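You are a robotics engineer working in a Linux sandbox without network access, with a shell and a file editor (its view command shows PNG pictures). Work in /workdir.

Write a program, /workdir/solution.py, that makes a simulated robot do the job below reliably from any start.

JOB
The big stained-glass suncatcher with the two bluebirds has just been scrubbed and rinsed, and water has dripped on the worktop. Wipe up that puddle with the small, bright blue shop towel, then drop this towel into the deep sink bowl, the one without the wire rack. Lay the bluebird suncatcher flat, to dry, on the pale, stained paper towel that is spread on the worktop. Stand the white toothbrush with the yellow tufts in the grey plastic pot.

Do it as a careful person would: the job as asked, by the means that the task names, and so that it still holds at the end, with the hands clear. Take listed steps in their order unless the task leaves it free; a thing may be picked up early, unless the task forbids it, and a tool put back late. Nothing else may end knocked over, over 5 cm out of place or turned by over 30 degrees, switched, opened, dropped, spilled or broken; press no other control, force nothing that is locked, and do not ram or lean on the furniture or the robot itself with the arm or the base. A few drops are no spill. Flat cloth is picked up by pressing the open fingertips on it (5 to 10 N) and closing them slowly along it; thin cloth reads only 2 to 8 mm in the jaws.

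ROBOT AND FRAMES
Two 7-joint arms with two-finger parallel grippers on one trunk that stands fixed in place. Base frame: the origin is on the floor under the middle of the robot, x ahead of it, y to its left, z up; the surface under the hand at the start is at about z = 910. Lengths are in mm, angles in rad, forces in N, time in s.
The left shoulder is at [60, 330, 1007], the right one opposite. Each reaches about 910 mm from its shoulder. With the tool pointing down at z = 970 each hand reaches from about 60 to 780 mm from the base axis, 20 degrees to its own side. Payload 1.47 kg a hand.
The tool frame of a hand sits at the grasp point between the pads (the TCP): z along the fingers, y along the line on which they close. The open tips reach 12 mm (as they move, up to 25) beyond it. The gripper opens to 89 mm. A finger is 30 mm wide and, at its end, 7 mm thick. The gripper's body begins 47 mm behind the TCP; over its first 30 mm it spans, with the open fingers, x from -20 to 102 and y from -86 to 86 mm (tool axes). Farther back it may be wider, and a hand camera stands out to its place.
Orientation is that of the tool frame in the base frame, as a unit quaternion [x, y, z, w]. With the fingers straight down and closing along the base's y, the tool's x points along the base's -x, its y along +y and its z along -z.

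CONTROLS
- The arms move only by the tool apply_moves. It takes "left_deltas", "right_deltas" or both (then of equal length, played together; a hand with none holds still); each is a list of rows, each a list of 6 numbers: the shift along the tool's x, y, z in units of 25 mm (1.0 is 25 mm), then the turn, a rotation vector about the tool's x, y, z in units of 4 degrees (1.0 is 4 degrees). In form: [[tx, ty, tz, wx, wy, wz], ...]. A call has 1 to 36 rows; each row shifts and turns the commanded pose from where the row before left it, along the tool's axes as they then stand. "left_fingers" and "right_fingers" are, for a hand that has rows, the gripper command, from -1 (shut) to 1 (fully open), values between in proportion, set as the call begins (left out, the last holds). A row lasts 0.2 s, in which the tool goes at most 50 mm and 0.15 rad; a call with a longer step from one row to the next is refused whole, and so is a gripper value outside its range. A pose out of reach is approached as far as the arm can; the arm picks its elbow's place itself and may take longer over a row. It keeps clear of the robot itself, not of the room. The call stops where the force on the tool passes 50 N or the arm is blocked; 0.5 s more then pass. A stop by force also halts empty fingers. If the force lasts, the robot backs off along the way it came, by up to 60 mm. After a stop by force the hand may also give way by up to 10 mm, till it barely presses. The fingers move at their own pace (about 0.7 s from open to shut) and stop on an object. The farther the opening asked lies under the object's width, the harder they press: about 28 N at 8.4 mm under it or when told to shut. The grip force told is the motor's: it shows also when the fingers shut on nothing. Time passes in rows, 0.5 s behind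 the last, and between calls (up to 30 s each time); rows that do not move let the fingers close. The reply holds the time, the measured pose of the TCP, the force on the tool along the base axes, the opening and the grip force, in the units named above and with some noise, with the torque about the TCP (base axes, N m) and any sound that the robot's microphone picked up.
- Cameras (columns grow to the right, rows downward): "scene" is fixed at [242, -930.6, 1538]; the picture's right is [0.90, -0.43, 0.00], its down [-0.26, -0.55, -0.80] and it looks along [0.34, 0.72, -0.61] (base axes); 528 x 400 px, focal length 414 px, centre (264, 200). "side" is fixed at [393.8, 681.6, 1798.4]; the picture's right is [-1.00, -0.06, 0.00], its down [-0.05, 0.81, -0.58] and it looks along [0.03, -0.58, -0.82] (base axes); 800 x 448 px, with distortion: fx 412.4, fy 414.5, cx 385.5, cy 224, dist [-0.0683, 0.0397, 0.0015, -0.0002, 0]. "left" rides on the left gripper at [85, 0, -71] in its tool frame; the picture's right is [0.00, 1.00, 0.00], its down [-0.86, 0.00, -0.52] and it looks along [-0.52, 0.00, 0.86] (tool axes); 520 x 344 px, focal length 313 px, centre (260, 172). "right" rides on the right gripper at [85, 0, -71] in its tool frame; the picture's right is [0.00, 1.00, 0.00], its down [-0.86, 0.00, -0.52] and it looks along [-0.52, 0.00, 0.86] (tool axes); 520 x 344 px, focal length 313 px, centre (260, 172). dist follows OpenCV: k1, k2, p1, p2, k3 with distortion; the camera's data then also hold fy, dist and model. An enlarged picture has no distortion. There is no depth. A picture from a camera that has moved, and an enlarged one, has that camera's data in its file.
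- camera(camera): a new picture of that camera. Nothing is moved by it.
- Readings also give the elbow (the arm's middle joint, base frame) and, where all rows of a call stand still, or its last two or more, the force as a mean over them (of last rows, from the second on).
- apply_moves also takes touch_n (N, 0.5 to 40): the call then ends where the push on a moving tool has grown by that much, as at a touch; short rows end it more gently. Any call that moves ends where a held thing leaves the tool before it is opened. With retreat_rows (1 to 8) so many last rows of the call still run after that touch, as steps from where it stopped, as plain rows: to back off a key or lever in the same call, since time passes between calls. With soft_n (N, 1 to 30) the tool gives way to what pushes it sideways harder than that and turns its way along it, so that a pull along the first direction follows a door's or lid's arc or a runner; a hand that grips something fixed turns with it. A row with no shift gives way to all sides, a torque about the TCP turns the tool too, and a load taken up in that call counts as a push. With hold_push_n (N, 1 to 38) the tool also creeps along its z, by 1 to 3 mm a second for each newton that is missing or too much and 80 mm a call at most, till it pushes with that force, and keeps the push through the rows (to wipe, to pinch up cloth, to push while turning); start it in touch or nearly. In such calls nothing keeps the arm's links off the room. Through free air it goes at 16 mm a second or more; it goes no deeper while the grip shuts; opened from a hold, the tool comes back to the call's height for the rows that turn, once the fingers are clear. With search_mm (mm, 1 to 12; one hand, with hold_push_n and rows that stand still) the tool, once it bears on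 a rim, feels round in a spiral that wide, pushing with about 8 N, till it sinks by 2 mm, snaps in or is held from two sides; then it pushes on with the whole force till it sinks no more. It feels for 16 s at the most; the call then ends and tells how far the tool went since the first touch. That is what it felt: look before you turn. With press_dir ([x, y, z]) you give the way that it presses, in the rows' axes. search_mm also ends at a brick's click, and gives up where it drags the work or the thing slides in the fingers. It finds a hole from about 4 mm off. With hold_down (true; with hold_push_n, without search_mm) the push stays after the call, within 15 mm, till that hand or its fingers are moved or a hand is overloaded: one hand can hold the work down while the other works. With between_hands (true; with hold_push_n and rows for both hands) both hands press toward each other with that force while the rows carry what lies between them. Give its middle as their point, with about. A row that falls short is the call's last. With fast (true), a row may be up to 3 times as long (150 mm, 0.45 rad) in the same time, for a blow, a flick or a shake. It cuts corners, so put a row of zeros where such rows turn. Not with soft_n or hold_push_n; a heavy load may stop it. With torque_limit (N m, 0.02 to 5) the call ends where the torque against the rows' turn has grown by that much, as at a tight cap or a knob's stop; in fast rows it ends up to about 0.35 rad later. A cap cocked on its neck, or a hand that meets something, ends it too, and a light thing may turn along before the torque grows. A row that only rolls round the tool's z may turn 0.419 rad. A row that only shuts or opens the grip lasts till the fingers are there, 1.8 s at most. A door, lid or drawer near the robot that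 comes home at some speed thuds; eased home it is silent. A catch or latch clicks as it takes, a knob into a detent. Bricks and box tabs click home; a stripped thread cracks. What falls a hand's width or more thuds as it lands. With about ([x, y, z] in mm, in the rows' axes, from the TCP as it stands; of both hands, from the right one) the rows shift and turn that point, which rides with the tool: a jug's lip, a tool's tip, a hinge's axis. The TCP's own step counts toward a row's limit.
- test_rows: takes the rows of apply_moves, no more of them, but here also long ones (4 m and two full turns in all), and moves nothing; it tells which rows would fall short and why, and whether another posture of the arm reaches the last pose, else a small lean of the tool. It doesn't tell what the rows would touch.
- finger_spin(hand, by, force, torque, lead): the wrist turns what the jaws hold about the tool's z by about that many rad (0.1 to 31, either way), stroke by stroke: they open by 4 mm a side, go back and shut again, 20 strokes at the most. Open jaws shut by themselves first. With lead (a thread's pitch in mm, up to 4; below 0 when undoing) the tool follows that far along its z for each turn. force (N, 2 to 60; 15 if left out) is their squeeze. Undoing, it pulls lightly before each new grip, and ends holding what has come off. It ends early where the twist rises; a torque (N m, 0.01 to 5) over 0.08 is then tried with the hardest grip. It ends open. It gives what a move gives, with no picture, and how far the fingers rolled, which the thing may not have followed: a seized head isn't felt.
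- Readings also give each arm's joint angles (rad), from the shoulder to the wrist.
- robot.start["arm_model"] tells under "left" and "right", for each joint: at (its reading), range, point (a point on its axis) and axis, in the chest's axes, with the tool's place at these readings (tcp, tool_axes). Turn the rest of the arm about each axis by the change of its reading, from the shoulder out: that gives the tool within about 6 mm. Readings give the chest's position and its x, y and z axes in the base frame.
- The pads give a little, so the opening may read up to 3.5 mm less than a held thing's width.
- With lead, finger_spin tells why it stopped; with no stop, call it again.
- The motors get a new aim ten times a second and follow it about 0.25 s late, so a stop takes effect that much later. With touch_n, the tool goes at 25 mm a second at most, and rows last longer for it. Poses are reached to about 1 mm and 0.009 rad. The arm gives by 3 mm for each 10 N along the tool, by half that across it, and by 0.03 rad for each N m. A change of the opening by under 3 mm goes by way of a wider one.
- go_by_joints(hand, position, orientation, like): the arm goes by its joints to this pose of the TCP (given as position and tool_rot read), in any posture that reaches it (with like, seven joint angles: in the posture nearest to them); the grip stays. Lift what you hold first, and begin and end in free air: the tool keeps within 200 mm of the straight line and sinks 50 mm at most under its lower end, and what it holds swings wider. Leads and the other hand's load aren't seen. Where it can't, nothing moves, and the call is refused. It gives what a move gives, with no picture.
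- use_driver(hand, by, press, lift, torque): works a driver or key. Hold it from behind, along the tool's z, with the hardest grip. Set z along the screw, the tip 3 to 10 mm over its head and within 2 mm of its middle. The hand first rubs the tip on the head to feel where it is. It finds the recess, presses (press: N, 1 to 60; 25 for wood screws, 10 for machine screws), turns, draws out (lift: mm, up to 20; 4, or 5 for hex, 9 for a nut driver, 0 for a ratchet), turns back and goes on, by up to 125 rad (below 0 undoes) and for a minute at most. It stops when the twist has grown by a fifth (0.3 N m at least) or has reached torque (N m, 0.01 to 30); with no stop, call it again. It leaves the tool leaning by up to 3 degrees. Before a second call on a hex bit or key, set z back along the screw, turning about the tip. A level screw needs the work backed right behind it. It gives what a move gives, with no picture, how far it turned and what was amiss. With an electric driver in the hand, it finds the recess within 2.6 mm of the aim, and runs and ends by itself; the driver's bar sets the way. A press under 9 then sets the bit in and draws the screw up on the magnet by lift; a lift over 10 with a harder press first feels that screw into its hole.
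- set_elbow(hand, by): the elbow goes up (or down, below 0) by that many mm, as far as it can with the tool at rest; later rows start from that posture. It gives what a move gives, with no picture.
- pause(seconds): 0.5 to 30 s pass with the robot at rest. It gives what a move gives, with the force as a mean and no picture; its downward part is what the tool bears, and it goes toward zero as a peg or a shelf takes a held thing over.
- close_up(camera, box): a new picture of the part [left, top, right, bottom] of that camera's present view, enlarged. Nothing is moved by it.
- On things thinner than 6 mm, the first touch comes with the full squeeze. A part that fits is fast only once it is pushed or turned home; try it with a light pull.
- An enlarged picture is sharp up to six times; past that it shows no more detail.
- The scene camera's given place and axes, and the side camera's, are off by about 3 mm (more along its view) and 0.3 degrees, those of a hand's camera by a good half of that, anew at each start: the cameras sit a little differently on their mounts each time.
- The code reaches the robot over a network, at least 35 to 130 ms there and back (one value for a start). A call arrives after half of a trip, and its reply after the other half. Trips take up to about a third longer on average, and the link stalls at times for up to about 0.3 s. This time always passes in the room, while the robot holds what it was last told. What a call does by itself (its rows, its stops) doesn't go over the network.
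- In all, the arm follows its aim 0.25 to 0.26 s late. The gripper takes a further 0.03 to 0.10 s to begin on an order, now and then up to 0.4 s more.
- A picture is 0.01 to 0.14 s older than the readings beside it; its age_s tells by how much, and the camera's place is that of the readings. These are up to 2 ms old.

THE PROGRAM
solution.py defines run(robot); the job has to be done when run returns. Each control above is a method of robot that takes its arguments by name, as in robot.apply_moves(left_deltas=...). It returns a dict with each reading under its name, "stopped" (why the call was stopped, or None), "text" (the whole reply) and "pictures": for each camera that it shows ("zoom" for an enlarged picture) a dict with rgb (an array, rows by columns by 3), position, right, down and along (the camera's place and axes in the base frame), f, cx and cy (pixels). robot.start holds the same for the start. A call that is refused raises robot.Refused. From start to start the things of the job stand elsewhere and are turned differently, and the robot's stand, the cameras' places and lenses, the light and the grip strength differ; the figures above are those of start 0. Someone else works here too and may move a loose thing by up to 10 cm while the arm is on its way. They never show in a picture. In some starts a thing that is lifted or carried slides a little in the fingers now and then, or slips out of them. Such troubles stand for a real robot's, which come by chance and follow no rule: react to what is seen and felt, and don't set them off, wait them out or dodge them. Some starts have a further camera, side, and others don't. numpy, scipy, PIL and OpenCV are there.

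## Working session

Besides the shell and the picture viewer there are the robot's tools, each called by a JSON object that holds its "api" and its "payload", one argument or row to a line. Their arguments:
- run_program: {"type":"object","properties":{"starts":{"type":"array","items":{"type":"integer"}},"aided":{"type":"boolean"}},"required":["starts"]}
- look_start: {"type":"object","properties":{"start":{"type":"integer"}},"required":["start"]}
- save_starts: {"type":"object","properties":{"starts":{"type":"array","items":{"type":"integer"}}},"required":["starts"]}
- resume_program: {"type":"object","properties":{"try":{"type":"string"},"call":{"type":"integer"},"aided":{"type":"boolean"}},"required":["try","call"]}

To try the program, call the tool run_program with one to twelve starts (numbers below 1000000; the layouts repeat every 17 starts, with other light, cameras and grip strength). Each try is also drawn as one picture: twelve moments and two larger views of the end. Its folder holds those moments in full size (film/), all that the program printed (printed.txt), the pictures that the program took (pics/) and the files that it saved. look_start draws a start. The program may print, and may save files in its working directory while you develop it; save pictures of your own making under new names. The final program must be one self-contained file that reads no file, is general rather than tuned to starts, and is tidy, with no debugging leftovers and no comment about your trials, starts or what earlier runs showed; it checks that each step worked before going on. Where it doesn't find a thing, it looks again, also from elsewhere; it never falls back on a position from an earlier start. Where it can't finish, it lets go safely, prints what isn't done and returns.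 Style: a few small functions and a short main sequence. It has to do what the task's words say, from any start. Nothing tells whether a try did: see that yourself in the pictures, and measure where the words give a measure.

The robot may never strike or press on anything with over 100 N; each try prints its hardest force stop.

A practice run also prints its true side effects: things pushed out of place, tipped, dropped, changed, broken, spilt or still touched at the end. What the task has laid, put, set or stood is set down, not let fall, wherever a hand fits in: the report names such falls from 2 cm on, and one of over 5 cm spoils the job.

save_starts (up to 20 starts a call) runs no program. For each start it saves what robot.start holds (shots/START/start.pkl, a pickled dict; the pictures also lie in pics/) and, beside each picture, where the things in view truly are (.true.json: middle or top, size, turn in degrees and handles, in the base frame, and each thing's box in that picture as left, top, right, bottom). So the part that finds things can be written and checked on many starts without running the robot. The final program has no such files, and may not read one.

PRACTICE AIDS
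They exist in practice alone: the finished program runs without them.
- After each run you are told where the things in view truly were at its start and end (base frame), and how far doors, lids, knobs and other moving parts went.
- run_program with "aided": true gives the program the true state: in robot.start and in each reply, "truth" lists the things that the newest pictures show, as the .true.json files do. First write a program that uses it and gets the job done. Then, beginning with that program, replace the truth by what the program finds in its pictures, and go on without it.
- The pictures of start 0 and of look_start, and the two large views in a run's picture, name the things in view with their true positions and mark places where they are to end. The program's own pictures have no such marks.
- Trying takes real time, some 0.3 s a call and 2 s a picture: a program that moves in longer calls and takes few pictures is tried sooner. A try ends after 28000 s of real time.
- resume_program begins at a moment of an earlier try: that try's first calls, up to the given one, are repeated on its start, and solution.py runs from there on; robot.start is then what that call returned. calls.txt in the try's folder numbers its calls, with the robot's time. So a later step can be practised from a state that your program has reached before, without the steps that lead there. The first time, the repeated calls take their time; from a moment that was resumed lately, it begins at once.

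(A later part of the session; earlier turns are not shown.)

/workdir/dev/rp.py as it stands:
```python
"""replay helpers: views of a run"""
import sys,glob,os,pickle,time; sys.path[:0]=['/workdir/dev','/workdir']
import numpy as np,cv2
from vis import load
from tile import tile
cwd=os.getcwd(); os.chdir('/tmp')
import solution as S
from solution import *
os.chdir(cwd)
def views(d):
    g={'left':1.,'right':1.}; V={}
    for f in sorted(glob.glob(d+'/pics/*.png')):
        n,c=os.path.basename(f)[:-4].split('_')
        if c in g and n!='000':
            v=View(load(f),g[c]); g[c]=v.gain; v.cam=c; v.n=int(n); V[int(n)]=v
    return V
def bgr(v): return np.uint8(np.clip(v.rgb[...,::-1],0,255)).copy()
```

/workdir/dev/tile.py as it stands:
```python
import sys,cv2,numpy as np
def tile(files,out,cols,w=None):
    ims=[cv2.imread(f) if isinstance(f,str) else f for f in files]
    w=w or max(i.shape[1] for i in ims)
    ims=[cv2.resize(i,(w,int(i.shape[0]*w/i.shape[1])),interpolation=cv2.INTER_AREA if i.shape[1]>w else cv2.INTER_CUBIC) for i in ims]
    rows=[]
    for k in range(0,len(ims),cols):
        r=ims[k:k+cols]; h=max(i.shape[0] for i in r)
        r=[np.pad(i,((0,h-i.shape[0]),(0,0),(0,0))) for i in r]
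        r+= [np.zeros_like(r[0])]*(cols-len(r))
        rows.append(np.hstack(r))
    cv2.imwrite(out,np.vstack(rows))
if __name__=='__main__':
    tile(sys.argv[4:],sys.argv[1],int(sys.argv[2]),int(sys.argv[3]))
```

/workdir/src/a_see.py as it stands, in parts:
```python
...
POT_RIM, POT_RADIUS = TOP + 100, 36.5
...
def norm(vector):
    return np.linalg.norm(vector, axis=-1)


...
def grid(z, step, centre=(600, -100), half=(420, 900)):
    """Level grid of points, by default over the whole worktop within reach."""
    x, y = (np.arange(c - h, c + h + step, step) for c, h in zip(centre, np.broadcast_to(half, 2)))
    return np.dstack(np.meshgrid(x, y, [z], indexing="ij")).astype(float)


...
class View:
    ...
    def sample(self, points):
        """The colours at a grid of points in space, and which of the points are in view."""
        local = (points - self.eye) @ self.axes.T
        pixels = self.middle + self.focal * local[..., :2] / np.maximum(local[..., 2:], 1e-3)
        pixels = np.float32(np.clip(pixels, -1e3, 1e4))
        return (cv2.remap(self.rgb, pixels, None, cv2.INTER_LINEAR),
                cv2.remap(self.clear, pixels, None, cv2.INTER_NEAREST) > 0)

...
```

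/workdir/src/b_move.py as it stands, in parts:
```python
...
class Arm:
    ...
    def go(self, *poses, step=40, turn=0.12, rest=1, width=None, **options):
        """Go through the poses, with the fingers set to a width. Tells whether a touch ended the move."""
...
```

View /workdir/runs/012_start104/film.png

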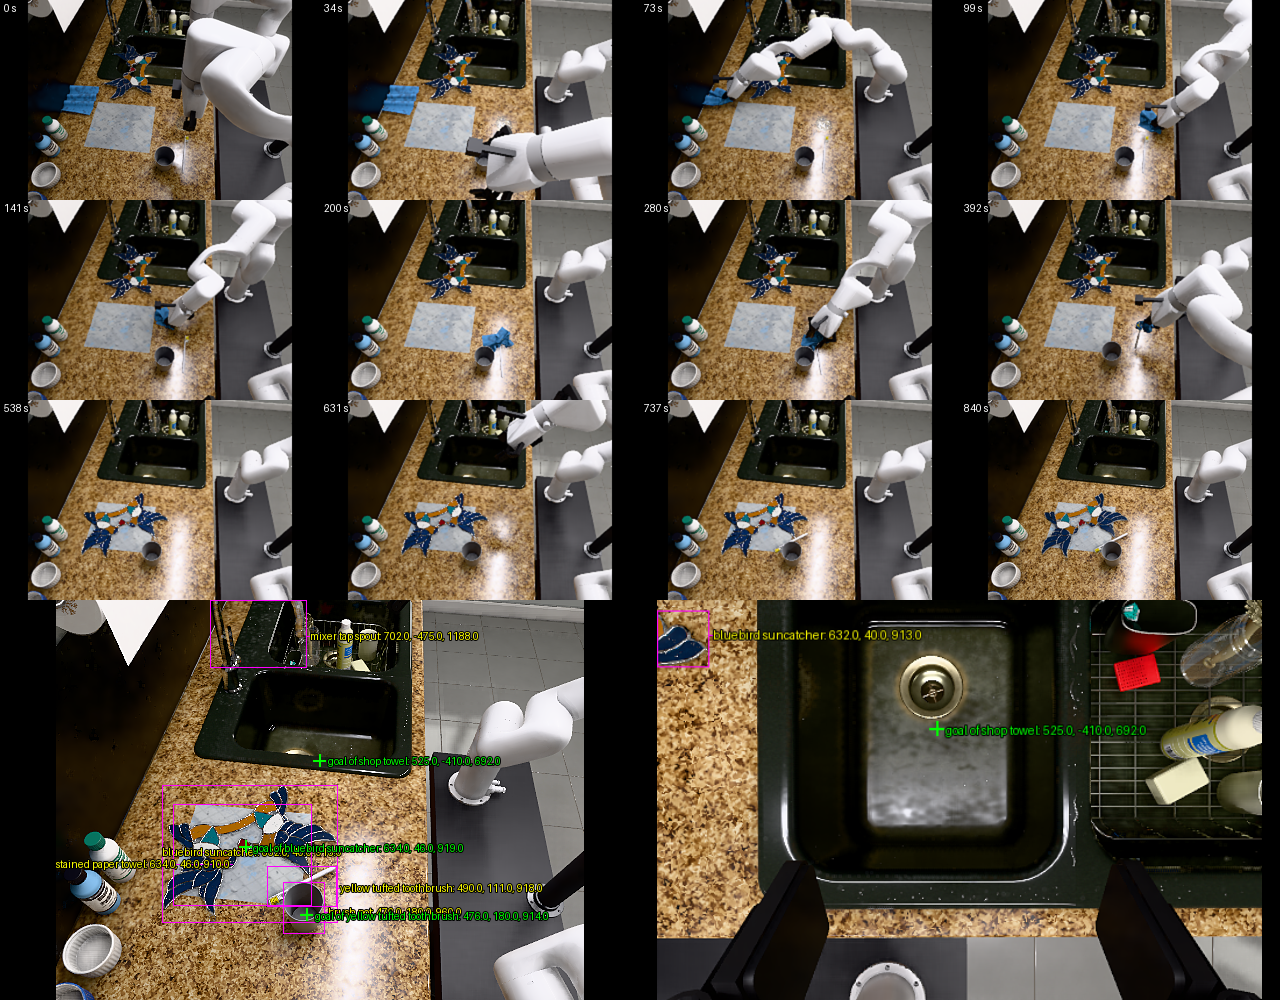

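```bash
cd /workdir && cat > dev/lg.sh <<'E'
#!/bin/bash
# lg.sh RUN from_t to_t : log without surveys
grep -v "^test" $1/log.txt | sed -e 's/ el \[[^]]*\]//' -e "s/${Q:-q \[[^]]*\]}//" -e 's/  */ /g' -e 's/the force on the tool changed by as much.*/TOUCH/' -e 's/(.* hand)//' | awk -v a=$2 -v b=$3 '$1=="go"{t=$3} t>=a&&t<=b' | grep -v -E "^go.* (1285\.36|1280\.36|1279\.65)\]" | cut -c1-${W:-190}
E
chmod +x dev/lg.sh; dev/lg.sh runs/012_start104 265 430; ls runs/012_start104/pics | grep png | sed -n 17,30p | tr '\n' ' '
```

```text
go left 267.4 [ 360. 450. 1250.] [-0.7 0.8 0.6] [ 0.51 -0. -0.86] F [0.5, 0.1, 0.6] w 89.0 
SCENE {'sink': array([[ 266., -954.], [ 266., -208.], [ 838., -208.], [ 838., -954.]]), 'pot': array([ 426., 192., 1010.]), 'brush': None, 'suncatcher': Lying(point=array([ 594.77, -286. , 9
go right 273.7 [ 349.27 30.37 1039.32] [ 0.93 0.23 -0.52] [ 0.47 0.58 -0.67] F [0.6, 0.4, 0.0] w 88.9 
CLOSE the towel (array([397.19, 89.63]), 6281.152660148859, np.True_)
go right 275.3 [394.68 86.51 980. ] [1.72 0.19 0.6 ] [ 0.42 0.52 -0.74] F [0.4, 0.1, 0.0] w 70.0 
go right 278.8 [394.68 86.51 915. ] [-0.98 0.09 18.8 ] [ 0.42 0.52 -0.74] F [0.2, -0.2, -0.1] w 70.0 stopped in row 14 : TOUCH
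go right 280.1 [393.7 86.6 933.8] [-0.7 1.5 2.4] [ 0.42 0.52 -0.74] F [-3.9, -3.0, 8.2] w 56.0 
go right 282.2 [393. 88.1 936.2] [0.6 0.8 1.6] [ 0.42 0.53 -0.74] F [-1.7, 1.3, 5.5] w 37.5 
go right 283.7 [393.6 88.9 937.8] [ 2.1 -1.5 0.8] [ 0.43 0.52 -0.74] F [1.1, -0.4, 7.1] w 24.3 
go right 285.3 [395.7 87.4 938.6] [-1.4 1.6 0.2] [ 0.42 0.53 -0.74] F [-0.1, 3.1, 6.0] w 18.5 
go right 286.4 [394.3 89. 938.8] [0. 0. 0.] [ 0.42 0.53 -0.74] F [0.0, 1.2, 8.1] w 18.1 
go right 288.6 [ 362.98 50.02 1018.8 ] [ 0.12 -3.02 -3.5 ] [ 0.42 0.52 -0.74] F [-0.8, 0.2, -0.2] w 16.6 
go right 289.9 [ 336.43 72.29 1050. ] [ 0.47 -4.59 -3.8 ] [ 0.23 0.35 -0.91] F [0.2, 0.3, -0.2] w 16.6 
go right 291.9 [336.43 72.29 955. ] [-1.53 -3.59 -3.5 ] [ 0.23 0.35 -0.91] F [0.1, -0.1, -0.6] w 16.6 
go right 293.5 [336.43 72.29 920. ] [-0.13 -2.99 19.8 ] [ 0.23 0.35 -0.91] F [0.1, -0.6, 0.9] w 16.6 stopped in row 5 : TOUCH
go right 294.4 [336.3 69.3 939.8] [-0.3 0.1 -0.4] [ 0.24 0.35 -0.9 ] F [0.2, -1.6, 5.0] w 16.6 
go right 296.4 [365.48 115.16 939.4 ] [-0.78 -0.46 -0.1 ] [ 0.24 0.35 -0.9 ] F [-1.2, -1.7, 6.1] w 16.6 
go right 297.3 [364.7 114.7 979.3] [ 1.7 0.5 -2.4] [ 0.23 0.35 -0.91] F [-0.6, 0.5, -0.3] w 16.6 
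go right 299.1 [331.2 75.83 955. ] [-0.4 -0.03 -2.9 ] [ 0.23 0.35 -0.91] F [0.8, -0.6, -0.7] w 16.6 
go right 300.7 [331.2 75.83 920. ] [ 0.5 1.17 20.6 ] [ 0.23 0.35 -0.91] F [-0.3, -0.4, 1.0] w 7.0 stopped in row 5 : TOUCH
go right 301.7 [331.7 77. 940.6] [-0.4 0. -0.4] [ 0.24 0.36 -0.9 ] F [0.0, -1.0, 4.5] w 7.0 
go right 303.8 [360.25 118.7 940.2 ] [ 0.35 -0.1 -0.4 ] [ 0.24 0.35 -0.9 ] F [-1.5, -2.3, 5.4] w 7.0 
go right 304.8 [360.6 118.6 979.8] [-0.7 -1.2 -2.5] [ 0.23 0.35 -0.91] F [0.0, 0.7, -0.2] w 7.0 
go right 307.6 [360.6 118.6 920. ] [-0.1 0.4 20.3] [ 0.23 0.35 -0.91] F [-0.2, 0.4, 1.1] w 7.0 stopped in row 11 : TOUCH
go right 309.1 [360.5 119. 940.3] [ 0.3 -1.1 -0.1] [ 0.23 0.35 -0.91] F [0.6, 0.2, 1.2] w 32.1 
go right 311.1 [ 360.5 119. 1110. ] [-1.1 -2.2 1.1] [ 0.24 0.35 -0.91] F [0.5, -0.4, 0.1] w 32.1 
go right 314.6 [ 360. -450. 1250.] [ 1.7 0. -0.1] [ 0.23 0.35 -0.91] F [-0.8, 0.0, 0.3] w 88.7 
go left 317.3 [ 360. 450. 1250.] [-0.8 0.7 0.6] [ 0.51 0. -0.86] F [-0.3, -0.3, 0.3] w 89.0 
go right 331.1 [ 360. -450. 1250.] [-0.3 0.3 0.3] [ 0.52 -0. -0.86] F [0.9, -0.2, 0.0] w 88.7 
go left 344.1 [ 360. 450. 1250.] [-1.5 -0.6 1.6] [ 0.52 0.01 -0.86] F [-0.1, 0.0, 0.3] w 89.0 
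SCENE {'sink': array([[ 266., -906.], [ 266., -208.], [ 840., -208.], [ 840., -906.]]), 'pot': array([ 476., 180., 1010.]), 'brush': None, 'suncatcher': Lying(point=array([ 594.85, -285.85, 
go left 350.5 [ 289.4 171.45 1039.5 ] [-3.1 0.15 -0.3 ] [ 0.67 -0.46 -0.59] F [0.0, -0.1, 0.5] w 89.0 
CLOSE the towel (array([342.19, 93.86]), 1879.0705447526998, np.True_)
go left 352.0 [ 282.76 143.59 1039.32] [-2.46 -0.09 -0.32] [ 0.57 -0.47 -0.67] F [0.6, -0.4, -0.6] w 89.0 
CLOSE the towel (array([366.31, 109.18]), 3577.1332375817, np.True_)
go left 353.5 [ 289.73 164.38 1039.5 ] [-1.33 0.62 -0.4 ] [ 0.66 -0.47 -0.59] F [0.4, 0.5, -0.2] w 89.0 
CLOSE the towel (array([342.4 , 94.77]), 1954.8872405199218, np.True_)
go left 355.0 [ 282.86 144.36 1039.32] [-0.66 -0.66 0.98] [ 0.57 -0.47 -0.67] F [0.9, 0.9, -0.6] w 89.0 
CLOSE the towel (array([342.42, 96.52]), 1916.333083919948, np.True_)
go left 356.5 [322.38 113.09 980. ] [-2.78 0.91 0.7 ] [ 0.51 -0.43 -0.74] F [-0.8, 0.2, 0.1] w 69.9 
go left 359.9 [322.38 113.09 915. ] [-0.98 0.81 19.1 ] [ 0.51 -0.43 -0.74] F [-0.4, -0.9, 2.1] w 69.9 stopped in row 14 : TOUCH
go left 361.2 [321.4 113.9 934.1] [ 1. -0.1 2. ] [ 0.52 -0.43 -0.74] F [-1.9, 2.3, 9.0] w 56.0 
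go left 362.8 [322.4 113.8 936.1] [0.3 0.4 1.7] [ 0.52 -0.43 -0.74] F [-1.7, 1.9, 7.5] w 40.7 
go left 364.3 [322.7 114.2 937.8] [ 0.1 -0.5 0.9] [ 0.52 -0.43 -0.74] F [-1.3, 1.9, 7.3] w 23.3 
go left 365.9 [322.8 113.7 938.7] [ 0. -0.8 -0.1] [ 0.52 -0.43 -0.74] F [-0.4, 1.0, 7.1] w 10.4 
go left 371.8 [322.8 112.9 938.6] [ 0.8 1.3 -0.4] [ 0.52 -0.43 -0.74] F [1.0, 1.7, 7.6] w 2.5 
go left 374.0 [ 285.06 146.06 1018.2 ] [-2.76 -1.56 -4.5 ] [ 0.52 -0.42 -0.74] F [-0.5, -1.1, -0.1] w 2.5 
go left 376.2 [ 322.14 99.63 1050. ] [-1.64 -1.23 -5.5 ] [ 0.42 0.01 -0.91] F [-0.3, 0.2, -0.5] w 2.5 
go left 378.1 [322.14 99.63 955. ] [-1.84 -0.13 -5.5 ] [ 0.42 0. -0.91] F [0.7, 0.4, 0.6] w 2.5 
go left 379.4 [322.14 99.63 920. ] [-1.14 -0.83 23.4 ] [ 0.42 0. -0.91] F [-0.1, 0.3, 0.7] w 2.5 stopped in row 4 : TOUCH
go left 380.4 [321. 98.8 943.4] [ 0.1 -0.3 -0.3] [ 0.43 -0.01 -0.9 ] F [-2.2, 0.0, 6.5] w 2.5 
go left 381.6 [370.14 99.63 943.1 ] [-20.44 -10.03 -4.6 ] [ 0.42 -0. -0.91] F [0.3, 0.0, -0.4] w 4.0 stopped in row 4 : the force on the tool passed its limit at 163 N (the readings are from
go left 382.6 [349.7 89.6 920. ] [ 0.1 0. 18.4] [ 0.42 -0. -0.91] F [0.2, 0.5, -0.9] w 4.0 stopped in row 2 : TOUCH
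go left 388.7 [349.8 89.6 938.4] [-1. -0.2 0.1] [ 0.42 -0. -0.91] F [0.6, 0.0, -0.1] w 3.6 
go right 389.4 [ 360. -450. 1250.] [-0.1 0.2 0.1] [ 0.51 -0. -0.86] F [-0.9, 0.5, 0.5] w 88.7 
go left 392.3 [ 349.8 89.6 1110. ] [0.4 1.2 1.4] [ 0.42 -0. -0.91] F [-0.6, -0.6, -0.2] w 3.0 
go left 394.9 [ 360. 450. 1250.] [-2.3 0.5 -3. ] [ 0.43 -0.01 -0.9 ] F [-0.1, 0.8, 0.4] w 3.0 
go right 409.9 [ 360. -450. 1250.] [-0.4 0.7 -2.4] [ 0.52 -0. -0.86] F [-0.2, 0.2, -0.3] w 88.7 
go left 423.0 [ 360. 450. 1250.] [-0.7 -0.4 0.6] [ 0.51 -0. -0.86] F [1.2, -1.1, -0.2] w 3.0 
SCENE {'sink': array([[ 266., -890.], [ 266., -206.], [ 840., -206.], [ 840., -890.]]), 'pot': array([ 476., 180., 1010.]), 'brush': None, 'suncatcher': Lying(point=array([ 594.64, -285.91, 
go right 427.2 [ 360. -450. 1250.] [-0.2 0.8 -2.4] [ 0.51 -0. -0.86] F [0.2, 1.2, -0.3] w 88.7 
go left 429.4 [ 360. 450. 1250.] [-0.9 -0.2 0.7] [ 0.51 0. -0.86] F [0.5, 1.2, 0.5] w 3.0 
040_left.png 044_left.png 047_left.png 052_right.png 122_left.png 126_left.png 129_left.png 147_right.png 150_right.png 152_right.png 154_right.png 156_right.png 158_right.png 162_left.png 
```

```bash
cd /workdir && W=260 dev/lg.sh runs/012_start113 205 430; python3 dev/tile.py view/a.png 3 520 runs/012_start104/pics/{040_left,044_left,047_left,122_left,126_left,129_left}.png
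```

```text
go left 212.8 [ 360. 450. 1250.] [-0.1 -1. -0.9] [ 0.52 0. -0.86] F [-1.2, 0.0, 0.4] w 88.7 
SCENE {'sink': array([[ 314., -940.], [ 314., -206.], [ 890., -206.], [ 890., -940.]]), 'pot': array([ 678., 260., 1010.]), 'brush': Lying(point=array([398.89, 54. , 910. ]), heading=np.float64(90.0)), 'suncatcher': Lying(point=array([ 643.55, -287.49, 923.39]
go right 220.0 [ 642.39 -251.22 1058.75] [0.51 0.22 0.05] [ 0.02 -0.51 -0.86] F [-0.1, -0.4, 0.4] w 88.7 
CLOSE the suncatcher Lying(point=array([ 643.13, -284.04, 923.41]), heading=np.float64(1.968383061697125))
go right 222.1 [ 645.12 -283.97 980. ] [-0.02 0.67 0.1 ] [ 0.01 -0.21 -0.98] F [0.0, -0.5, -1.0] w 48.9 
go right 223.2 [ 645.12 -283.97 965. ] [-0.32 0.77 -0.1 ] [ 0.01 -0.21 -0.98] F [-0.1, 0.0, 0.8] w 48.9 
go right 225.2 [ 645.12 -283.97 937.59] [-0.12 0.47 0.31] [ 0.01 -0.21 -0.98] F [0.6, -0.6, -0.2] w 48.9 
go right 227.0 [ 645.12 -283.97 937.59] [-0.12 0.67 0.41] [ 0.01 -0.21 -0.98] F [0.9, 0.7, 0.4] w 35.0 
go right 228.9 [ 645.12 -283.97 962.59] [-0.42 0.97 0.11] [ 0.01 -0.21 -0.98] F [1.1, 0.1, -3.8] w 35.0 
go right 231.5 [671.37 -12.76 962.59] [ -17.47 -167.54 -0.19] [ 0.1 -0.18 -0.98] F [-0.8, 0.1, 0.2] w 0.0 stopped in row 11 : the held thing left the tool; the commanded pose is now the measured one
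go right 233.3 [ 653.9 -180.3 1110. ] [ 0.8 -0.8 -0.4] [ 0.1 -0.18 -0.98] F [0.9, 0.6, 0.5] w 0.0 
go right 236.2 [ 360. -450. 1250.] [ 0.4 -0.9 0.4] [ 0.11 -0.18 -0.98] F [0.5, 0.8, 0.3] w 89.0 
go left 240.9 [ 360. 450. 1250.] [-0.1 -0.8 -0.9] [ 0.52 0. -0.86] F [-0.8, -0.2, -0.2] w 88.7 
go right 255.0 [ 360. -450. 1250.] [-0.8 0.6 -0.7] [ 0.52 -0. -0.85] F [0.0, 0.1, 0.3] w 89.0 
go left 268.1 [ 360. 450. 1250.] [-0.4 0.1 -0.4] [ 0.51 0. -0.86] F [-0.5, 0.3, 0.2] w 88.7 
SCENE {'sink': array([[ 314., -934.], [ 314., -210.], [ 890., -210.], [ 890., -934.]]), 'pot': array([ 680., 260., 1010.]), 'brush': Lying(point=array([399.48, 58.53, 910. ]), heading=np.float64(90.0)), 'suncatcher': Lying(point=array([ 649.31, -236.91, 921.48
go right 275.2 [ 640.22 -201.77 1056.84] [-0.22 -0.23 0.26] [ 0.13 -0.5 -0.86] F [0.0, 0.1, 0.5] w 89.0 
CLOSE the suncatcher Lying(point=array([ 647.81, -233.05, 923.05]), heading=np.float64(14.808229842969823))
go right 277.2 [ 649.74 -232.54 980. ] [-0.14 -0.46 0.9 ] [ 0.05 -0.2 -0.98] F [0.4, 0.3, -0.1] w 49.0 
go right 278.4 [ 649.74 -232.54 965. ] [-0.24 -0.36 0.1 ] [ 0.05 -0.2 -0.98] F [0.9, -0.2, 0.4] w 49.0 
go right 280.4 [ 649.74 -232.54 937.59] [-0.04 0.24 8.21] [ 0.05 -0.2 -0.98] F [0.1, 0.6, 0.5] w 49.0 stopped in row 7 : TOUCH
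go right 281.4 [ 649.7 -232.3 946.8] [-0.4 -0.2 -0.5] [ 0.05 -0.2 -0.98] F [-0.7, 0.0, -0.6] w 49.0 
go right 283.2 [ 649.7 -232.3 946.8] [-0.5 0.1 0.4] [ 0.05 -0.2 -0.98] F [1.0, 1.1, 1.5] w 34.8 
go right 285.0 [ 649.7 -232.3 971.8] [-0.9 0.2 -0.9] [ 0.05 -0.2 -0.98] F [-0.9, 0.7, -4.6] w 34.8 
go right 290.7 [669.76 -12.37 971.8 ] [-0.16 0.07 -0.3 ] [ 0.2 -0.06 -0.98] F [-1.0, 0.3, -4.8] w 34.8 
go right 293.6 [669.76 -12.37 920. ] [ 0.14 0.57 18.3 ] [ 0.21 -0.04 -0.98] F [-0.3, 0.3, -3.0] w 34.8 stopped in row 11 : TOUCH
go right 295.9 [669.9 -11.8 938.3] [ 0.5 -0.8 -1.1] [ 0.2 -0.05 -0.98] F [0.5, 0.4, -0.1] w 48.4 
go right 297.7 [669.9 -11.8 968.3] [-0.1 -0.6 -1.2] [ 0.2 -0.05 -0.98] F [0.1, 1.0, -0.3] w 48.4 
go right 299.2 [ 669.9 -11.8 1110. ] [ 0. -1.5 -34.9] [ 0.2 -0.05 -0.98] F [0.8, -0.4, 0.4] w 48.4 
go right 303.0 [ 360. -450. 1250.] [-0.9 1.4 -1.4] [ 0.2 -0.05 -0.98] F [-0.2, 0.5, 0.4] w 88.4 
go left 307.8 [ 360. 450. 1250.] [-0.1 0. -0.4] [ 0.51 0. -0.86] F [0.0, -0.3, 0.7] w 88.7 
go right 322.0 [ 360. -450. 1250.] [-1.2 -0.4 0.6] [ 0.52 -0. -0.86] F [-0.4, -0.4, 0.0] w 88.4 
go left 335.3 [ 360. 450. 1250.] [ 0.4 0.3 -0.3] [ 0.52 -0. -0.85] F [-0.3, -0.6, 0.1] w 88.7 
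SCENE {'sink': array([[ 314., -972.], [ 314., -210.], [ 890., -210.], [ 890., -972.]]), 'pot': array([ 678., 260., 1010.]), 'brush': Lying(point=array([398.64, 54.31, 910. ]), heading=np.float64(90.0)), 'suncatcher': Lying(point=array([668.14, -13.46, 915.88])
go left 342.1 [ 398.64 64.82 1040.97] [-0.24 0.38 -0.17] [-0. 0.65 -0.76] F [0.2, 0.8, 0.1] w 88.7 
CLOSE the toothbrush Lying(point=array([400.93, 58.59, 910. ]), heading=np.float64(90.0))
go left 343.7 [400.93 102.65 983.03] [-0.93 1.05 -0.33] [-0. 0.64 -0.76] F [0.5, -0.7, 0.3] w 35.6 
go left 345.3 [400.93 102.65 958.03] [-0.53 0.65 0.07] [-0. 0.64 -0.76] F [0.2, 0.2, 0.0] w 35.6 
go left 347.2 [400.93 102.65 930.03] [-0.03 0.55 8.37] [-0. 0.64 -0.76] F [0.1, -0.4, 1.0] w 35.6 stopped in row 7 : TOUCH
go left 348.2 [400.9 103.2 940.9] [-0.1 -0.4 0. ] [-0. 0.64 -0.76] F [0.3, 0.0, 0.4] w 35.6 
go left 350.2 [400.9 103.2 940.9] [-0.1 -0.4 0. ] [-0. 0.64 -0.76] F [-0.4, -0.1, 0.6] w 6.0 
go left 351.5 [400.9 103.2 970.9] [-0.6 -0.2 0.1] [-0. 0.64 -0.76] F [-0.9, 0.4, -0.7] w 6.0 
go left 353.7 [ 400.9 103.2 1120.9] [-0.5 0.1 -0.1] [-0. 0.64 -0.76] F [0.3, -0.7, 0.2] w 6.0 
go left 357.8 [ 629.2 325.91 1130.97] [ 0.3 0.79 -0.27] [ 0.64 -0.07 -0.77] F [0.3, 0.3, 0.3] w 6.0 
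POT [ 680. 260.5 1010. ]
go left 365.7 [ 655.2 262.74 1179.79] [ 0.4 0.06 -1.49] [ 0.76 -0.09 -0.65] F [0.0, 0.1, 0.1] w 6.0 
go left 367.1 [ 655.2 262.74 1159.79] [ 0.1 0.16 -0.19] [ 0.76 -0.09 -0.65] F [0.0, 0.9, -0.3] w 6.0 
go left 371.1 [ 655.2 262.74 1079.79] [ 0.2 -0.04 -0.39] [ 0.76 -0.09 -0.65] F [0.3, -0.2, -0.6] w 6.0 
go left 374.9 [ 681.34 259.81 1049.36] [-0.54 -0.51 -0.86] [ 0.64 -0.07 -0.77] F [0.3, 0.6, 0.6] w 6.0 
go left 376.7 [ 681.34 259.81 1025.36] [-0.74 -0.31 8.94] [ 0.64 -0.07 -0.77] F [-0.1, -0.9, 0.8] w 6.0 stopped in row 6 : TOUCH
go left 378.4 [ 680.6 259.5 1034.3] [ 0.1 -0.1 0.1] [ 0.64 -0.07 -0.77] F [-0.3, 0.2, 0.2] w 31.8 
go left 380.6 [ 632.79 264.86 1091.84] [ 0.01 -0.06 0.96] [ 0.64 -0.07 -0.77] F [0.2, -0.4, 0.0] w 31.8 
go right 381.4 [ 360. -450. 1250.] [-1. -0.3 0.6] [ 0.51 0. -0.86] F [-0.3, -0.2, 0.8] w 88.4 
go left 383.2 [ 632.79 264.86 1110. ] [ 0.21 -0.56 0.6 ] [ 0.64 -0.07 -0.77] F [-0.4, -0.8, 0.4] w 31.8 
go left 385.5 [ 360. 450. 1250.] [ 1.2 -0.7 0.6] [ 0.64 -0.07 -0.77] F [-0.6, 1.0, 0.2] w 88.9 
go right 402.3 [ 360. -450. 1250.] [0.1 1. 0.6] [ 0.51 -0. -0.86] F [0.8, 0.1, -0.1] w 88.4 
go left 415.4 [ 360. 450. 1250.] [-0.8 0.7 -0.1] [ 0.52 0. -0.86] F [0.1, 0.6, 0.4] w 88.9 
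SCENE {'sink': array([[ 314., -936.], [ 314., -210.], [ 890., -210.], [ 890., -936.]]), 'pot': array([ 680., 260., 1010.]), 'brush': Lying(point=array([841.15, 151.16, 910. ]), heading=np.float64(148.0)), 'suncatcher': Lying(point=array([669.5 , -14.35, 915.42
go right 419.6 [ 360. -450. 1250.] [0.3 1.2 0.5] [ 0.51 -0. -0.86] F [0.5, 0.8, -0.5] w 88.4 
go left 421.3 [ 360. 450. 1250.] [-0.6 0.7 -0.1] [ 0.52 -0. -0.86] F [-0.7, 0.3, -0.9] w 88.9 
```

View /workdir/view/a.png

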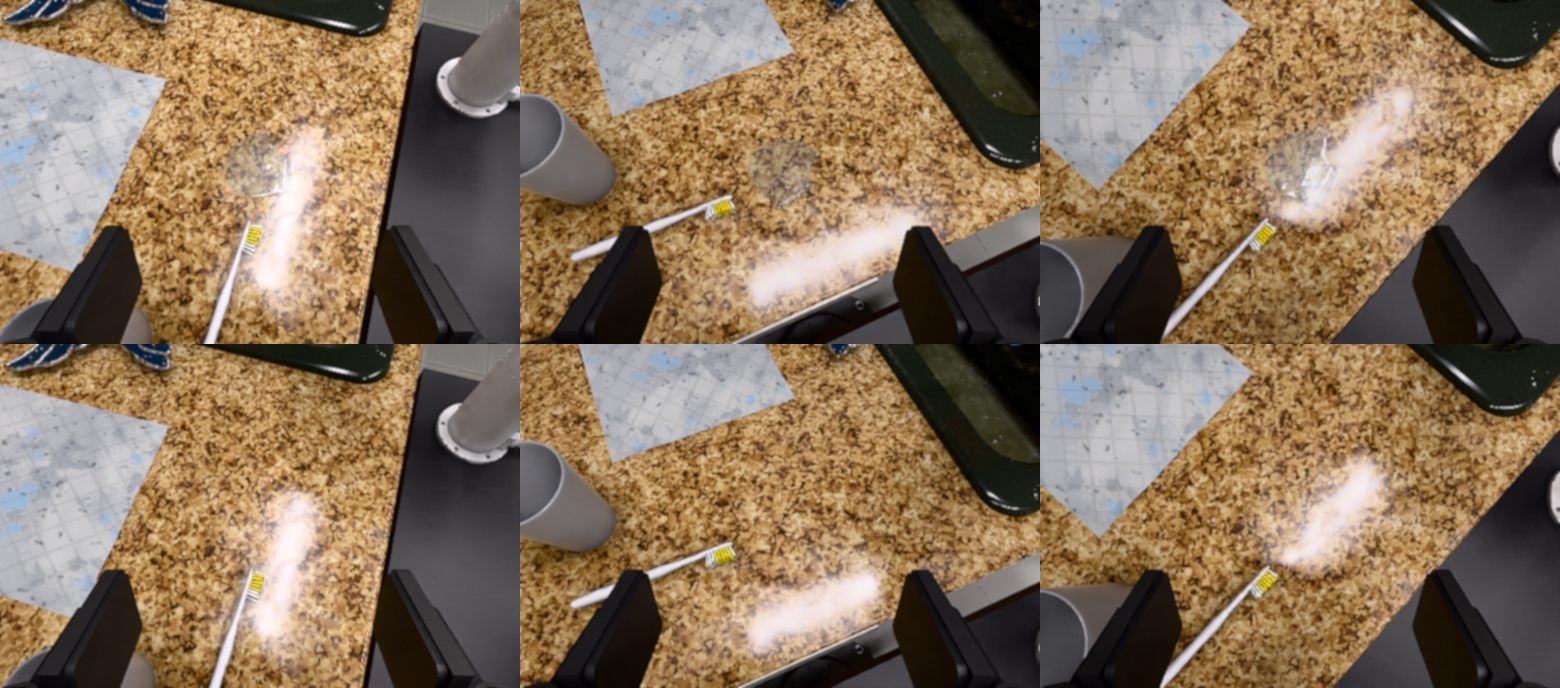

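```bash
cd /workdir && grep -E "^(SCENE|POT)" runs/012_start109/log.txt | sed -e 's/  */ /g' -e "s/'sink.*'pot'/pot/" -e "s/'suncatcher.*//"; cat > dev/t18.py <<'E'
from rp import *
V=views('runs/012_start109'); ks=sorted(V)
print(ks[-70:])
tile([bgr(V[k]) for k in ks[-6:]],'view/a.png',3,520)
E
python3 dev/t18.py
```

```text
SCENE {pot: array([ 254., 408., 1010.]), 'brush': Lying(point=array([351.88, 110.55, 910. ]), heading=np.float64(90.0)), 
SCENE {pot: array([ 254., 408., 1010.]), 'brush': Lying(point=array([347.25, 111.62, 910. ]), heading=np.float64(90.0)), 
SCENE {pot: array([ 254., 408., 1010.]), 'brush': Lying(point=array([346.71, 111.58, 910. ]), heading=np.float64(90.0)), 
POT [ 253. 408.5 1010. ]
SCENE {pot: array([ 254., 408., 1010.]), 'brush': None, 
SCENE {pot: array([ 254., 408., 1010.]), 'brush': None, 
SCENE {pot: array([ 254., 408., 1010.]), 'brush': None, 
SCENE {pot: array([ 254., 408., 1010.]), 'brush': None, 
SCENE {pot: array([ 254., 408., 1010.]), 'brush': None, 
SCENE {pot: array([ 254., 408., 1010.]), 'brush': None, 
[310, 313, 316, 318, 320, 322, 324, 328, 332, 335, 342, 344, 346, 348, 350, 352, 356, 358, 360, 362, 364, 366, 370, 373, 377, 384, 386, 388, 390, 392, 394, 397, 399, 402, 404, 406, 408, 412, 415, 418, 426, 428, 430, 432, 434, 436, 439, 441, 443, 445, 447, 449, 454, 457, 460, 467, 469, 471, 473, 475, 477, 481, 483, 485, 487, 489, 491, 495, 498, 501]
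```

View /workdir/view/a.png

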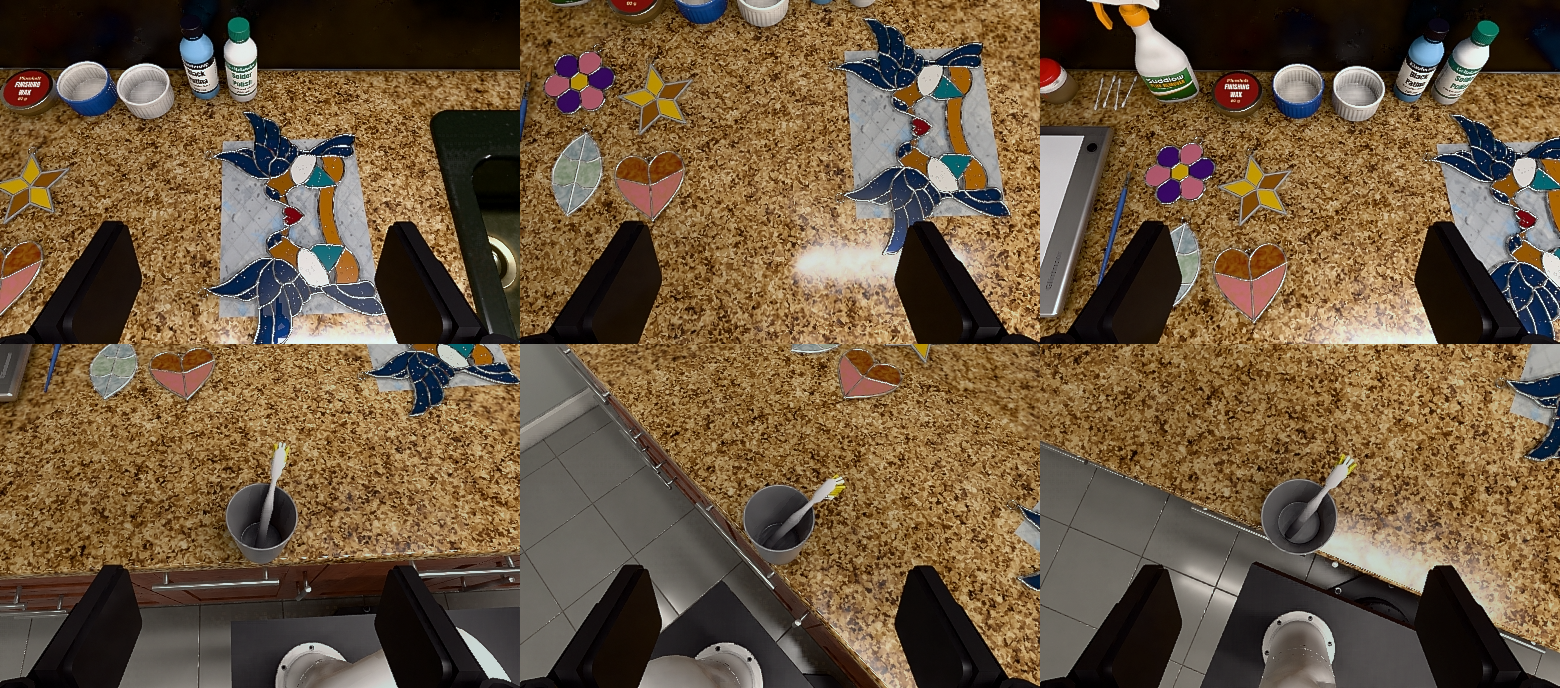

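```bash
cd /workdir && cat > dev/t19.py <<'E'
from rp import *
import re
np.set_printoptions(precision=2,suppress=True,linewidth=200)
pots={'011_start0':(374,448),'012_start103':(415,426),'012_start109':(253,407),'012_start113':(681,262),'012_start116':(496,418),'012_start118':(461,125),'012_start104':(427,193)}
ims=[]
for d,p in pots.items():
    V=views('runs/'+d); ks=sorted(V)
    pts=grid(POT_RIM,1,p,45); r=norm(pts[...,:2]-p)
    for name,kk in (('empty',ks[:12]),('end',ks[-15:])):
        out=[]; row=[]
        for k in kk:
            rgb,seen=V[k].sample(pts)
            if seen[r<36].all():
                w=rgb.min(-1); disc=w[r<29]
                th=cv2.morphologyEx(w,cv2.MORPH_TOPHAT,cv2.getStructuringElement(cv2.MORPH_ELLIPSE,(17,17)))
                out.append(f"{np.median(disc):.0f}/{np.percentile(disc,95):.0f}/{np.percentile(th[r<29],95):.0f}")
                row.append(np.uint8(np.clip(rgb[::-1,::-1,::-1],0,255)))
        print(d,name,' '.join(out))
        row=(row+[np.zeros_like(row[0])]*8)[:8]; ims+=row
tile(ims,'view/a.png',16,91)
E
python3 dev/t19.py
```

```text
011_start0 empty 53/93/10
011_start0 end 47/92/11 65/116/47 34/109/74 40/150/112
012_start103 empty 50/99/12 73/82/1
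012_start103 end 40/71/9 73/119/52 35/103/72 41/145/107
012_start109 empty 33/68/9
012_start109 end 33/87/55 33/130/117 52/114/91 56/122/80
012_start113 empty 75/88/3 85/95/2 66/101/4 42/107/9
012_start113 end 84/158/97 76/160/115 45/168/128 75/132/74 90/167/108 59/162/119 43/169/127
012_start116 empty 57/90/6 65/73/2 64/89/6 71/102/18
012_start116 end 46/84/10 70/119/53 41/109/72 48/146/109 65/123/74 63/147/98 56/161/108
012_start118 empty 73/82/2 45/98/7 48/97/9
012_start118 end 41/84/10 54/80/17 35/83/58 65/155/97 39/166/123 42/163/118
012_start104 empty 26/73/2 71/87/5
012_start104 end 73/115/63 65/98/45 65/114/41 35/87/57 10/55/42
```

View /workdir/view/a.png

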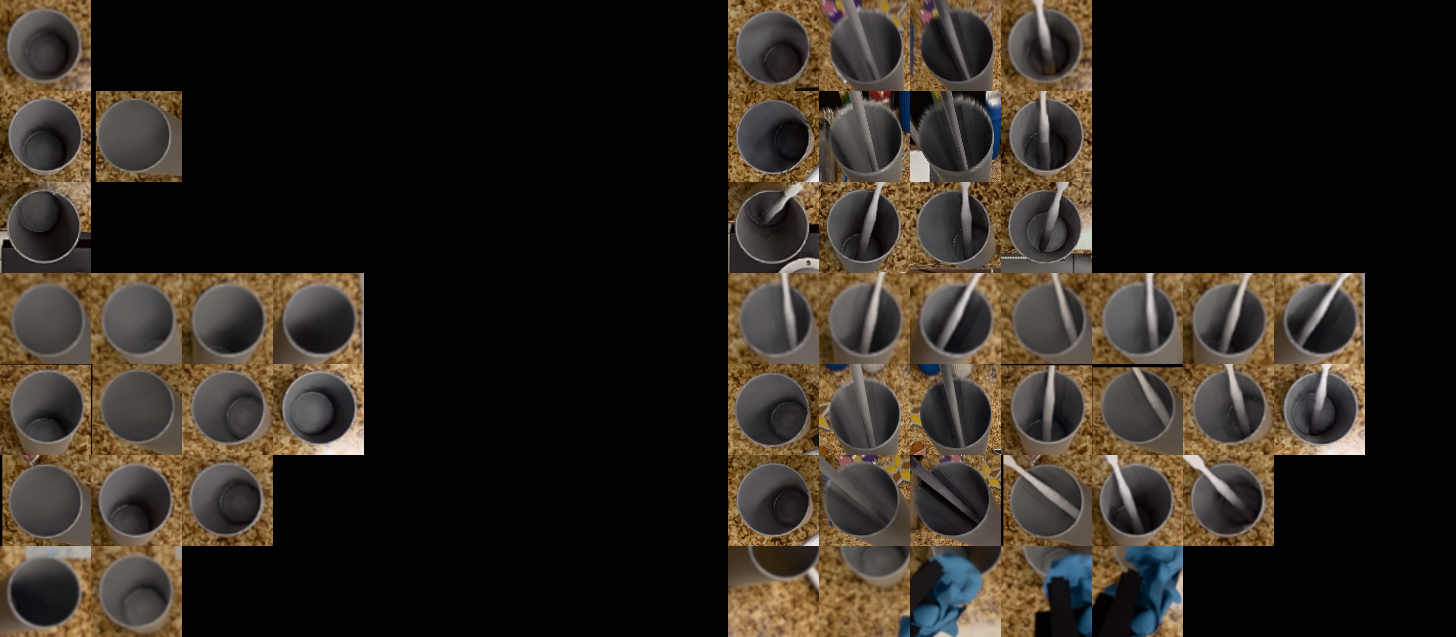

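```bash
cd /workdir && for r in 103 109 116 118; do echo == $r; W=170 dev/lg.sh runs/012_start$r 0 420 | awk '/CLOSE the suncatcher/{p=1;n=0} p{print; n++} n>9{p=0}' ;  W=170 dev/lg.sh runs/012_start$r 0 420 | awk '/^POT/{p=1;n=0} p{if(n==0||n>3)print; n++} n>5{p=0}'; grep -c "^test" runs/012_start$r/log.txt; done
```

```text
== 103
CLOSE the suncatcher Lying(point=array([ 646.31, -333.46, 922.93]), heading=np.float64(1.8514686518898174))
go right 258.7 [ 648.31 -333.39 980. ] [-1.91 0.59 0.6 ] [ 0.01 -0.21 -0.98] F [-0.5, 0.4, 0.7] w 48.4 
go right 259.9 [ 648.31 -333.39 965. ] [-0.71 -0.21 0.4 ] [ 0.01 -0.21 -0.98] F [0.6, 0.1, 0.6] w 48.4 
go right 262.1 [ 648.31 -333.39 937.59] [0.29 0.39 2.51] [ 0.01 -0.21 -0.98] F [0.4, -0.9, 0.1] w 48.4 stopped in row 7 : TOUCH
go right 263.1 [ 648.6 -333. 941.1] [0. 0. 0.] [ 0.01 -0.21 -0.98] F [-0.6, 0.0, 0.5] w 48.4 
go right 264.9 [ 648.6 -333. 941.1] [ 0.2 -0.3 0.1] [ 0.01 -0.21 -0.98] F [-1.0, 0.2, 0.0] w 35.2 
go right 266.8 [ 648.6 -333. 966.1] [-0.8 -0.1 0.4] [ 0.01 -0.21 -0.98] F [0.0, -0.7, -4.7] w 35.2 
go right 272.3 [658.87 -55.65 966.1 ] [-0.47 -1.05 -0.9 ] [ 0.18 -0.1 -0.98] F [-0.1, 0.5, -4.5] w 34.7 
go right 274.9 [658.87 -55.65 920. ] [ 0.33 -0.05 18.1 ] [ 0.18 -0.09 -0.98] F [0.2, 1.3, -2.0] w 34.7 stopped in row 10 : TOUCH
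go right 276.4 [659.2 -55.7 938.1] [0. 0. 0.] [ 0.18 -0.09 -0.98] F [0.3, 0.1, 0.1] w 47.4 
POT [ 415. 426.5 1010. ]
go left 351.4 [ 390.19 419.42 1075.15] [-0.09 -1.82 1.25] [ 0.84 0.23 -0.5 ] F [0.0, -0.4, -0.7] w 5.8 
go left 353.8 [ 414.82 426.11 1044.96] [-0.02 -1.31 1.54] [ 0.74 0.2 -0.64] F [-1.2, 0.1, -0.2] w 5.8 
22
== 109
CLOSE the suncatcher Lying(point=array([ 596.17, -232.85, 921.25]), heading=np.float64(2.2369350944635187))
go right 222.8 [ 598.16 -232.77 980. ] [ 0.64 -0.33 -0.1 ] [ 0.01 -0.21 -0.98] F [0.1, -0.7, -0.3] w 48.8 
go right 224.0 [ 598.16 -232.77 965. ] [1.04 0.07 0.1 ] [ 0.01 -0.21 -0.98] F [0.2, -0.7, -0.2] w 48.8 
go right 226.3 [ 598.16 -232.77 937.59] [0.54 0.17 2.61] [ 0.01 -0.21 -0.98] F [-0.5, -0.3, 0.1] w 48.8 stopped in row 7 : TOUCH
go right 227.3 [ 598.7 -232.6 941.2] [0.1 0. 0. ] [ 0.01 -0.21 -0.98] F [-0.5, 0.5, -0.3] w 48.8 
go right 229.1 [ 598.7 -232.6 941.2] [-0.2 0.2 0. ] [ 0.01 -0.21 -0.98] F [0.3, -0.8, -1.1] w 34.9 
go right 230.9 [ 598.7 -232.6 966.2] [-0.6 0.1 0. ] [ 0. -0.21 -0.98] F [1.1, 0.3, -5.5] w 34.9 
go right 237.2 [638.17 39.13 966.2 ] [0.53 0.17 0.9 ] [ 0.21 0.01 -0.98] F [-0.3, -0.3, -4.0] w 34.9 
go right 239.8 [638.17 39.13 920. ] [-0.27 0.67 18.2 ] [ 0.21 0.01 -0.98] F [0.2, -0.2, -2.6] w 34.9 stopped in row 10 : TOUCH
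go right 241.4 [637.9 39.8 938.2] [ 0. -0.1 0.1] [ 0.21 0.01 -0.98] F [0.8, 0.1, -0.1] w 47.6 
POT [ 253. 408.5 1010. ]
go left 316.4 [ 254.74 407.42 1049.66] [ 0.46 -0.82 0.24] [ 0.63 -0.09 -0.77] F [0.0, 0.2, -0.5] w 9.6 
go left 318.3 [ 254.74 407.42 1025.66] [ 0.56 -0.32 -0.16] [ 0.63 -0.09 -0.77] F [-0.7, -0.2, -0.6] w 9.6 
36
== 116
CLOSE the suncatcher Lying(point=array([ 643.75, -136.04, 925.01]), heading=np.float64(1.935564157781414))
go left 230.5 [ 645.75 -135.98 980. ] [ 2.35 1.68 -0.5 ] [ 0.01 -0.42 -0.91] F [1.1, 0.1, -0.6] w 49.0 
go left 231.6 [ 645.75 -135.98 965. ] [ 0.95 0.98 -0.4 ] [ 0.01 -0.42 -0.91] F [-0.5, -0.5, 0.4] w 48.3 
go left 232.6 [ 644.79 -136.95 965.4 ] [1.31 0.65 0.6 ] [ 0.01 -0.42 -0.91] F [-0.3, -0.5, 0.2] w 48.3 
go left 234.5 [ 644.79 -136.95 939.09] [0.01 0.85 1.01] [ 0.01 -0.42 -0.91] F [0.5, -0.6, -0.6] w 48.3 
go left 236.3 [ 644.79 -136.95 939.09] [0.11 1.05 0.71] [ 0.01 -0.42 -0.91] F [0.3, -0.5, -0.2] w 34.7 
go left 238.3 [ 644.79 -136.95 964.09] [-0.49 0.75 0.71] [ 0.01 -0.42 -0.91] F [-0.6, 0.3, -4.2] w 34.7 
go left 243.9 [676.52 139.17 964.09] [ 2.38 -0.67 0.91] [ 0.41 -0.1 -0.91] F [-0.5, 0.2, -4.3] w 34.7 
go left 246.4 [676.52 139.17 920. ] [ 0.38 -0.67 19.7 ] [ 0.41 -0.1 -0.91] F [0.5, 0.3, -3.5] w 34.7 stopped in row 10 : TOUCH
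go left 247.9 [676.9 138.5 939.7] [-0.2 1. -0.3] [ 0.41 -0.1 -0.91] F [-0.3, 0.5, -1.5] w 48.5 
POT [ 495.5 419.5 1010. ]
go left 314.8 [ 470.34 414.24 1080.2 ] [ 0.66 -2.14 -0.5 ] [ 0.75 0.15 -0.65] F [0.3, 0.0, -0.8] w 5.9 
go left 317.2 [ 496.2 419.56 1049.91] [ 0.3 -0.76 1.89] [ 0.63 0.13 -0.77] F [0.6, -0.1, -0.9] w 5.9 
17
== 118
CLOSE the suncatcher Lying(point=array([ 643.7 , -533.1 , 924.56]), heading=np.float64(2.0690667630075126))
go right 276.9 [ 645.7 -533.03 980. ] [-1.4 2.13 0.8 ] [ 0.01 -0.21 -0.98] F [0.0, -0.6, 0.8] w 48.2 
go right 278.1 [ 645.7 -533.03 965. ] [-0.6 1.33 0. ] [ 0.01 -0.21 -0.98] F [-0.1, -0.9, -0.4] w 48.2 
go right 279.1 [ 646.29 -534.36 965. ] [-0.39 1.16 0.4 ] [ 0.01 -0.21 -0.98] F [0.5, 0.1, 0.3] w 48.2 
go right 281.1 [ 646.29 -534.36 937.59] [0.41 0.36 0.31] [ 0.01 -0.21 -0.98] F [0.5, -0.4, 0.4] w 48.2 
go right 283.0 [ 646.29 -534.36 937.59] [0.41 0.46 0.61] [ 0.01 -0.21 -0.98] F [0.0, 1.4, -0.5] w 34.8 
go right 284.8 [ 646.29 -534.36 962.59] [0.61 1.36 0.41] [ 0. -0.21 -0.98] F [-0.2, -0.2, -3.3] w 34.8 
go right 290.4 [ 682.21 -257.37 962.59] [ 0.49 1.27 -0.29] [ 0.2 -0.05 -0.98] F [0.4, -0.6, -4.3] w 34.8 
go right 292.8 [ 682.21 -257.37 920. ] [-0.91 0.67 18. ] [ 0.2 -0.05 -0.98] F [0.0, 1.2, -2.5] w 34.8 stopped in row 9 : TOUCH
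go right 294.4 [ 681.3 -256.7 938. ] [ 0.1 -0.1 -0.1] [ 0.2 -0.05 -0.98] F [0.9, 0.5, 0.1] w 48.4 
POT [ 462. 124.5 1010. ]
go right 367.8 [ 445.73 106.59 1079.25] [-0.43 0.31 -2.75] [ 0.51 0.58 -0.64] F [-0.6, 0.1, 0.7] w 6.0 
go right 370.4 [ 463.09 126.22 1048.72] [-0.19 0.58 -1.72] [ 0.43 0.48 -0.76] F [-0.6, -0.3, -0.6] w 6.0 
22
```

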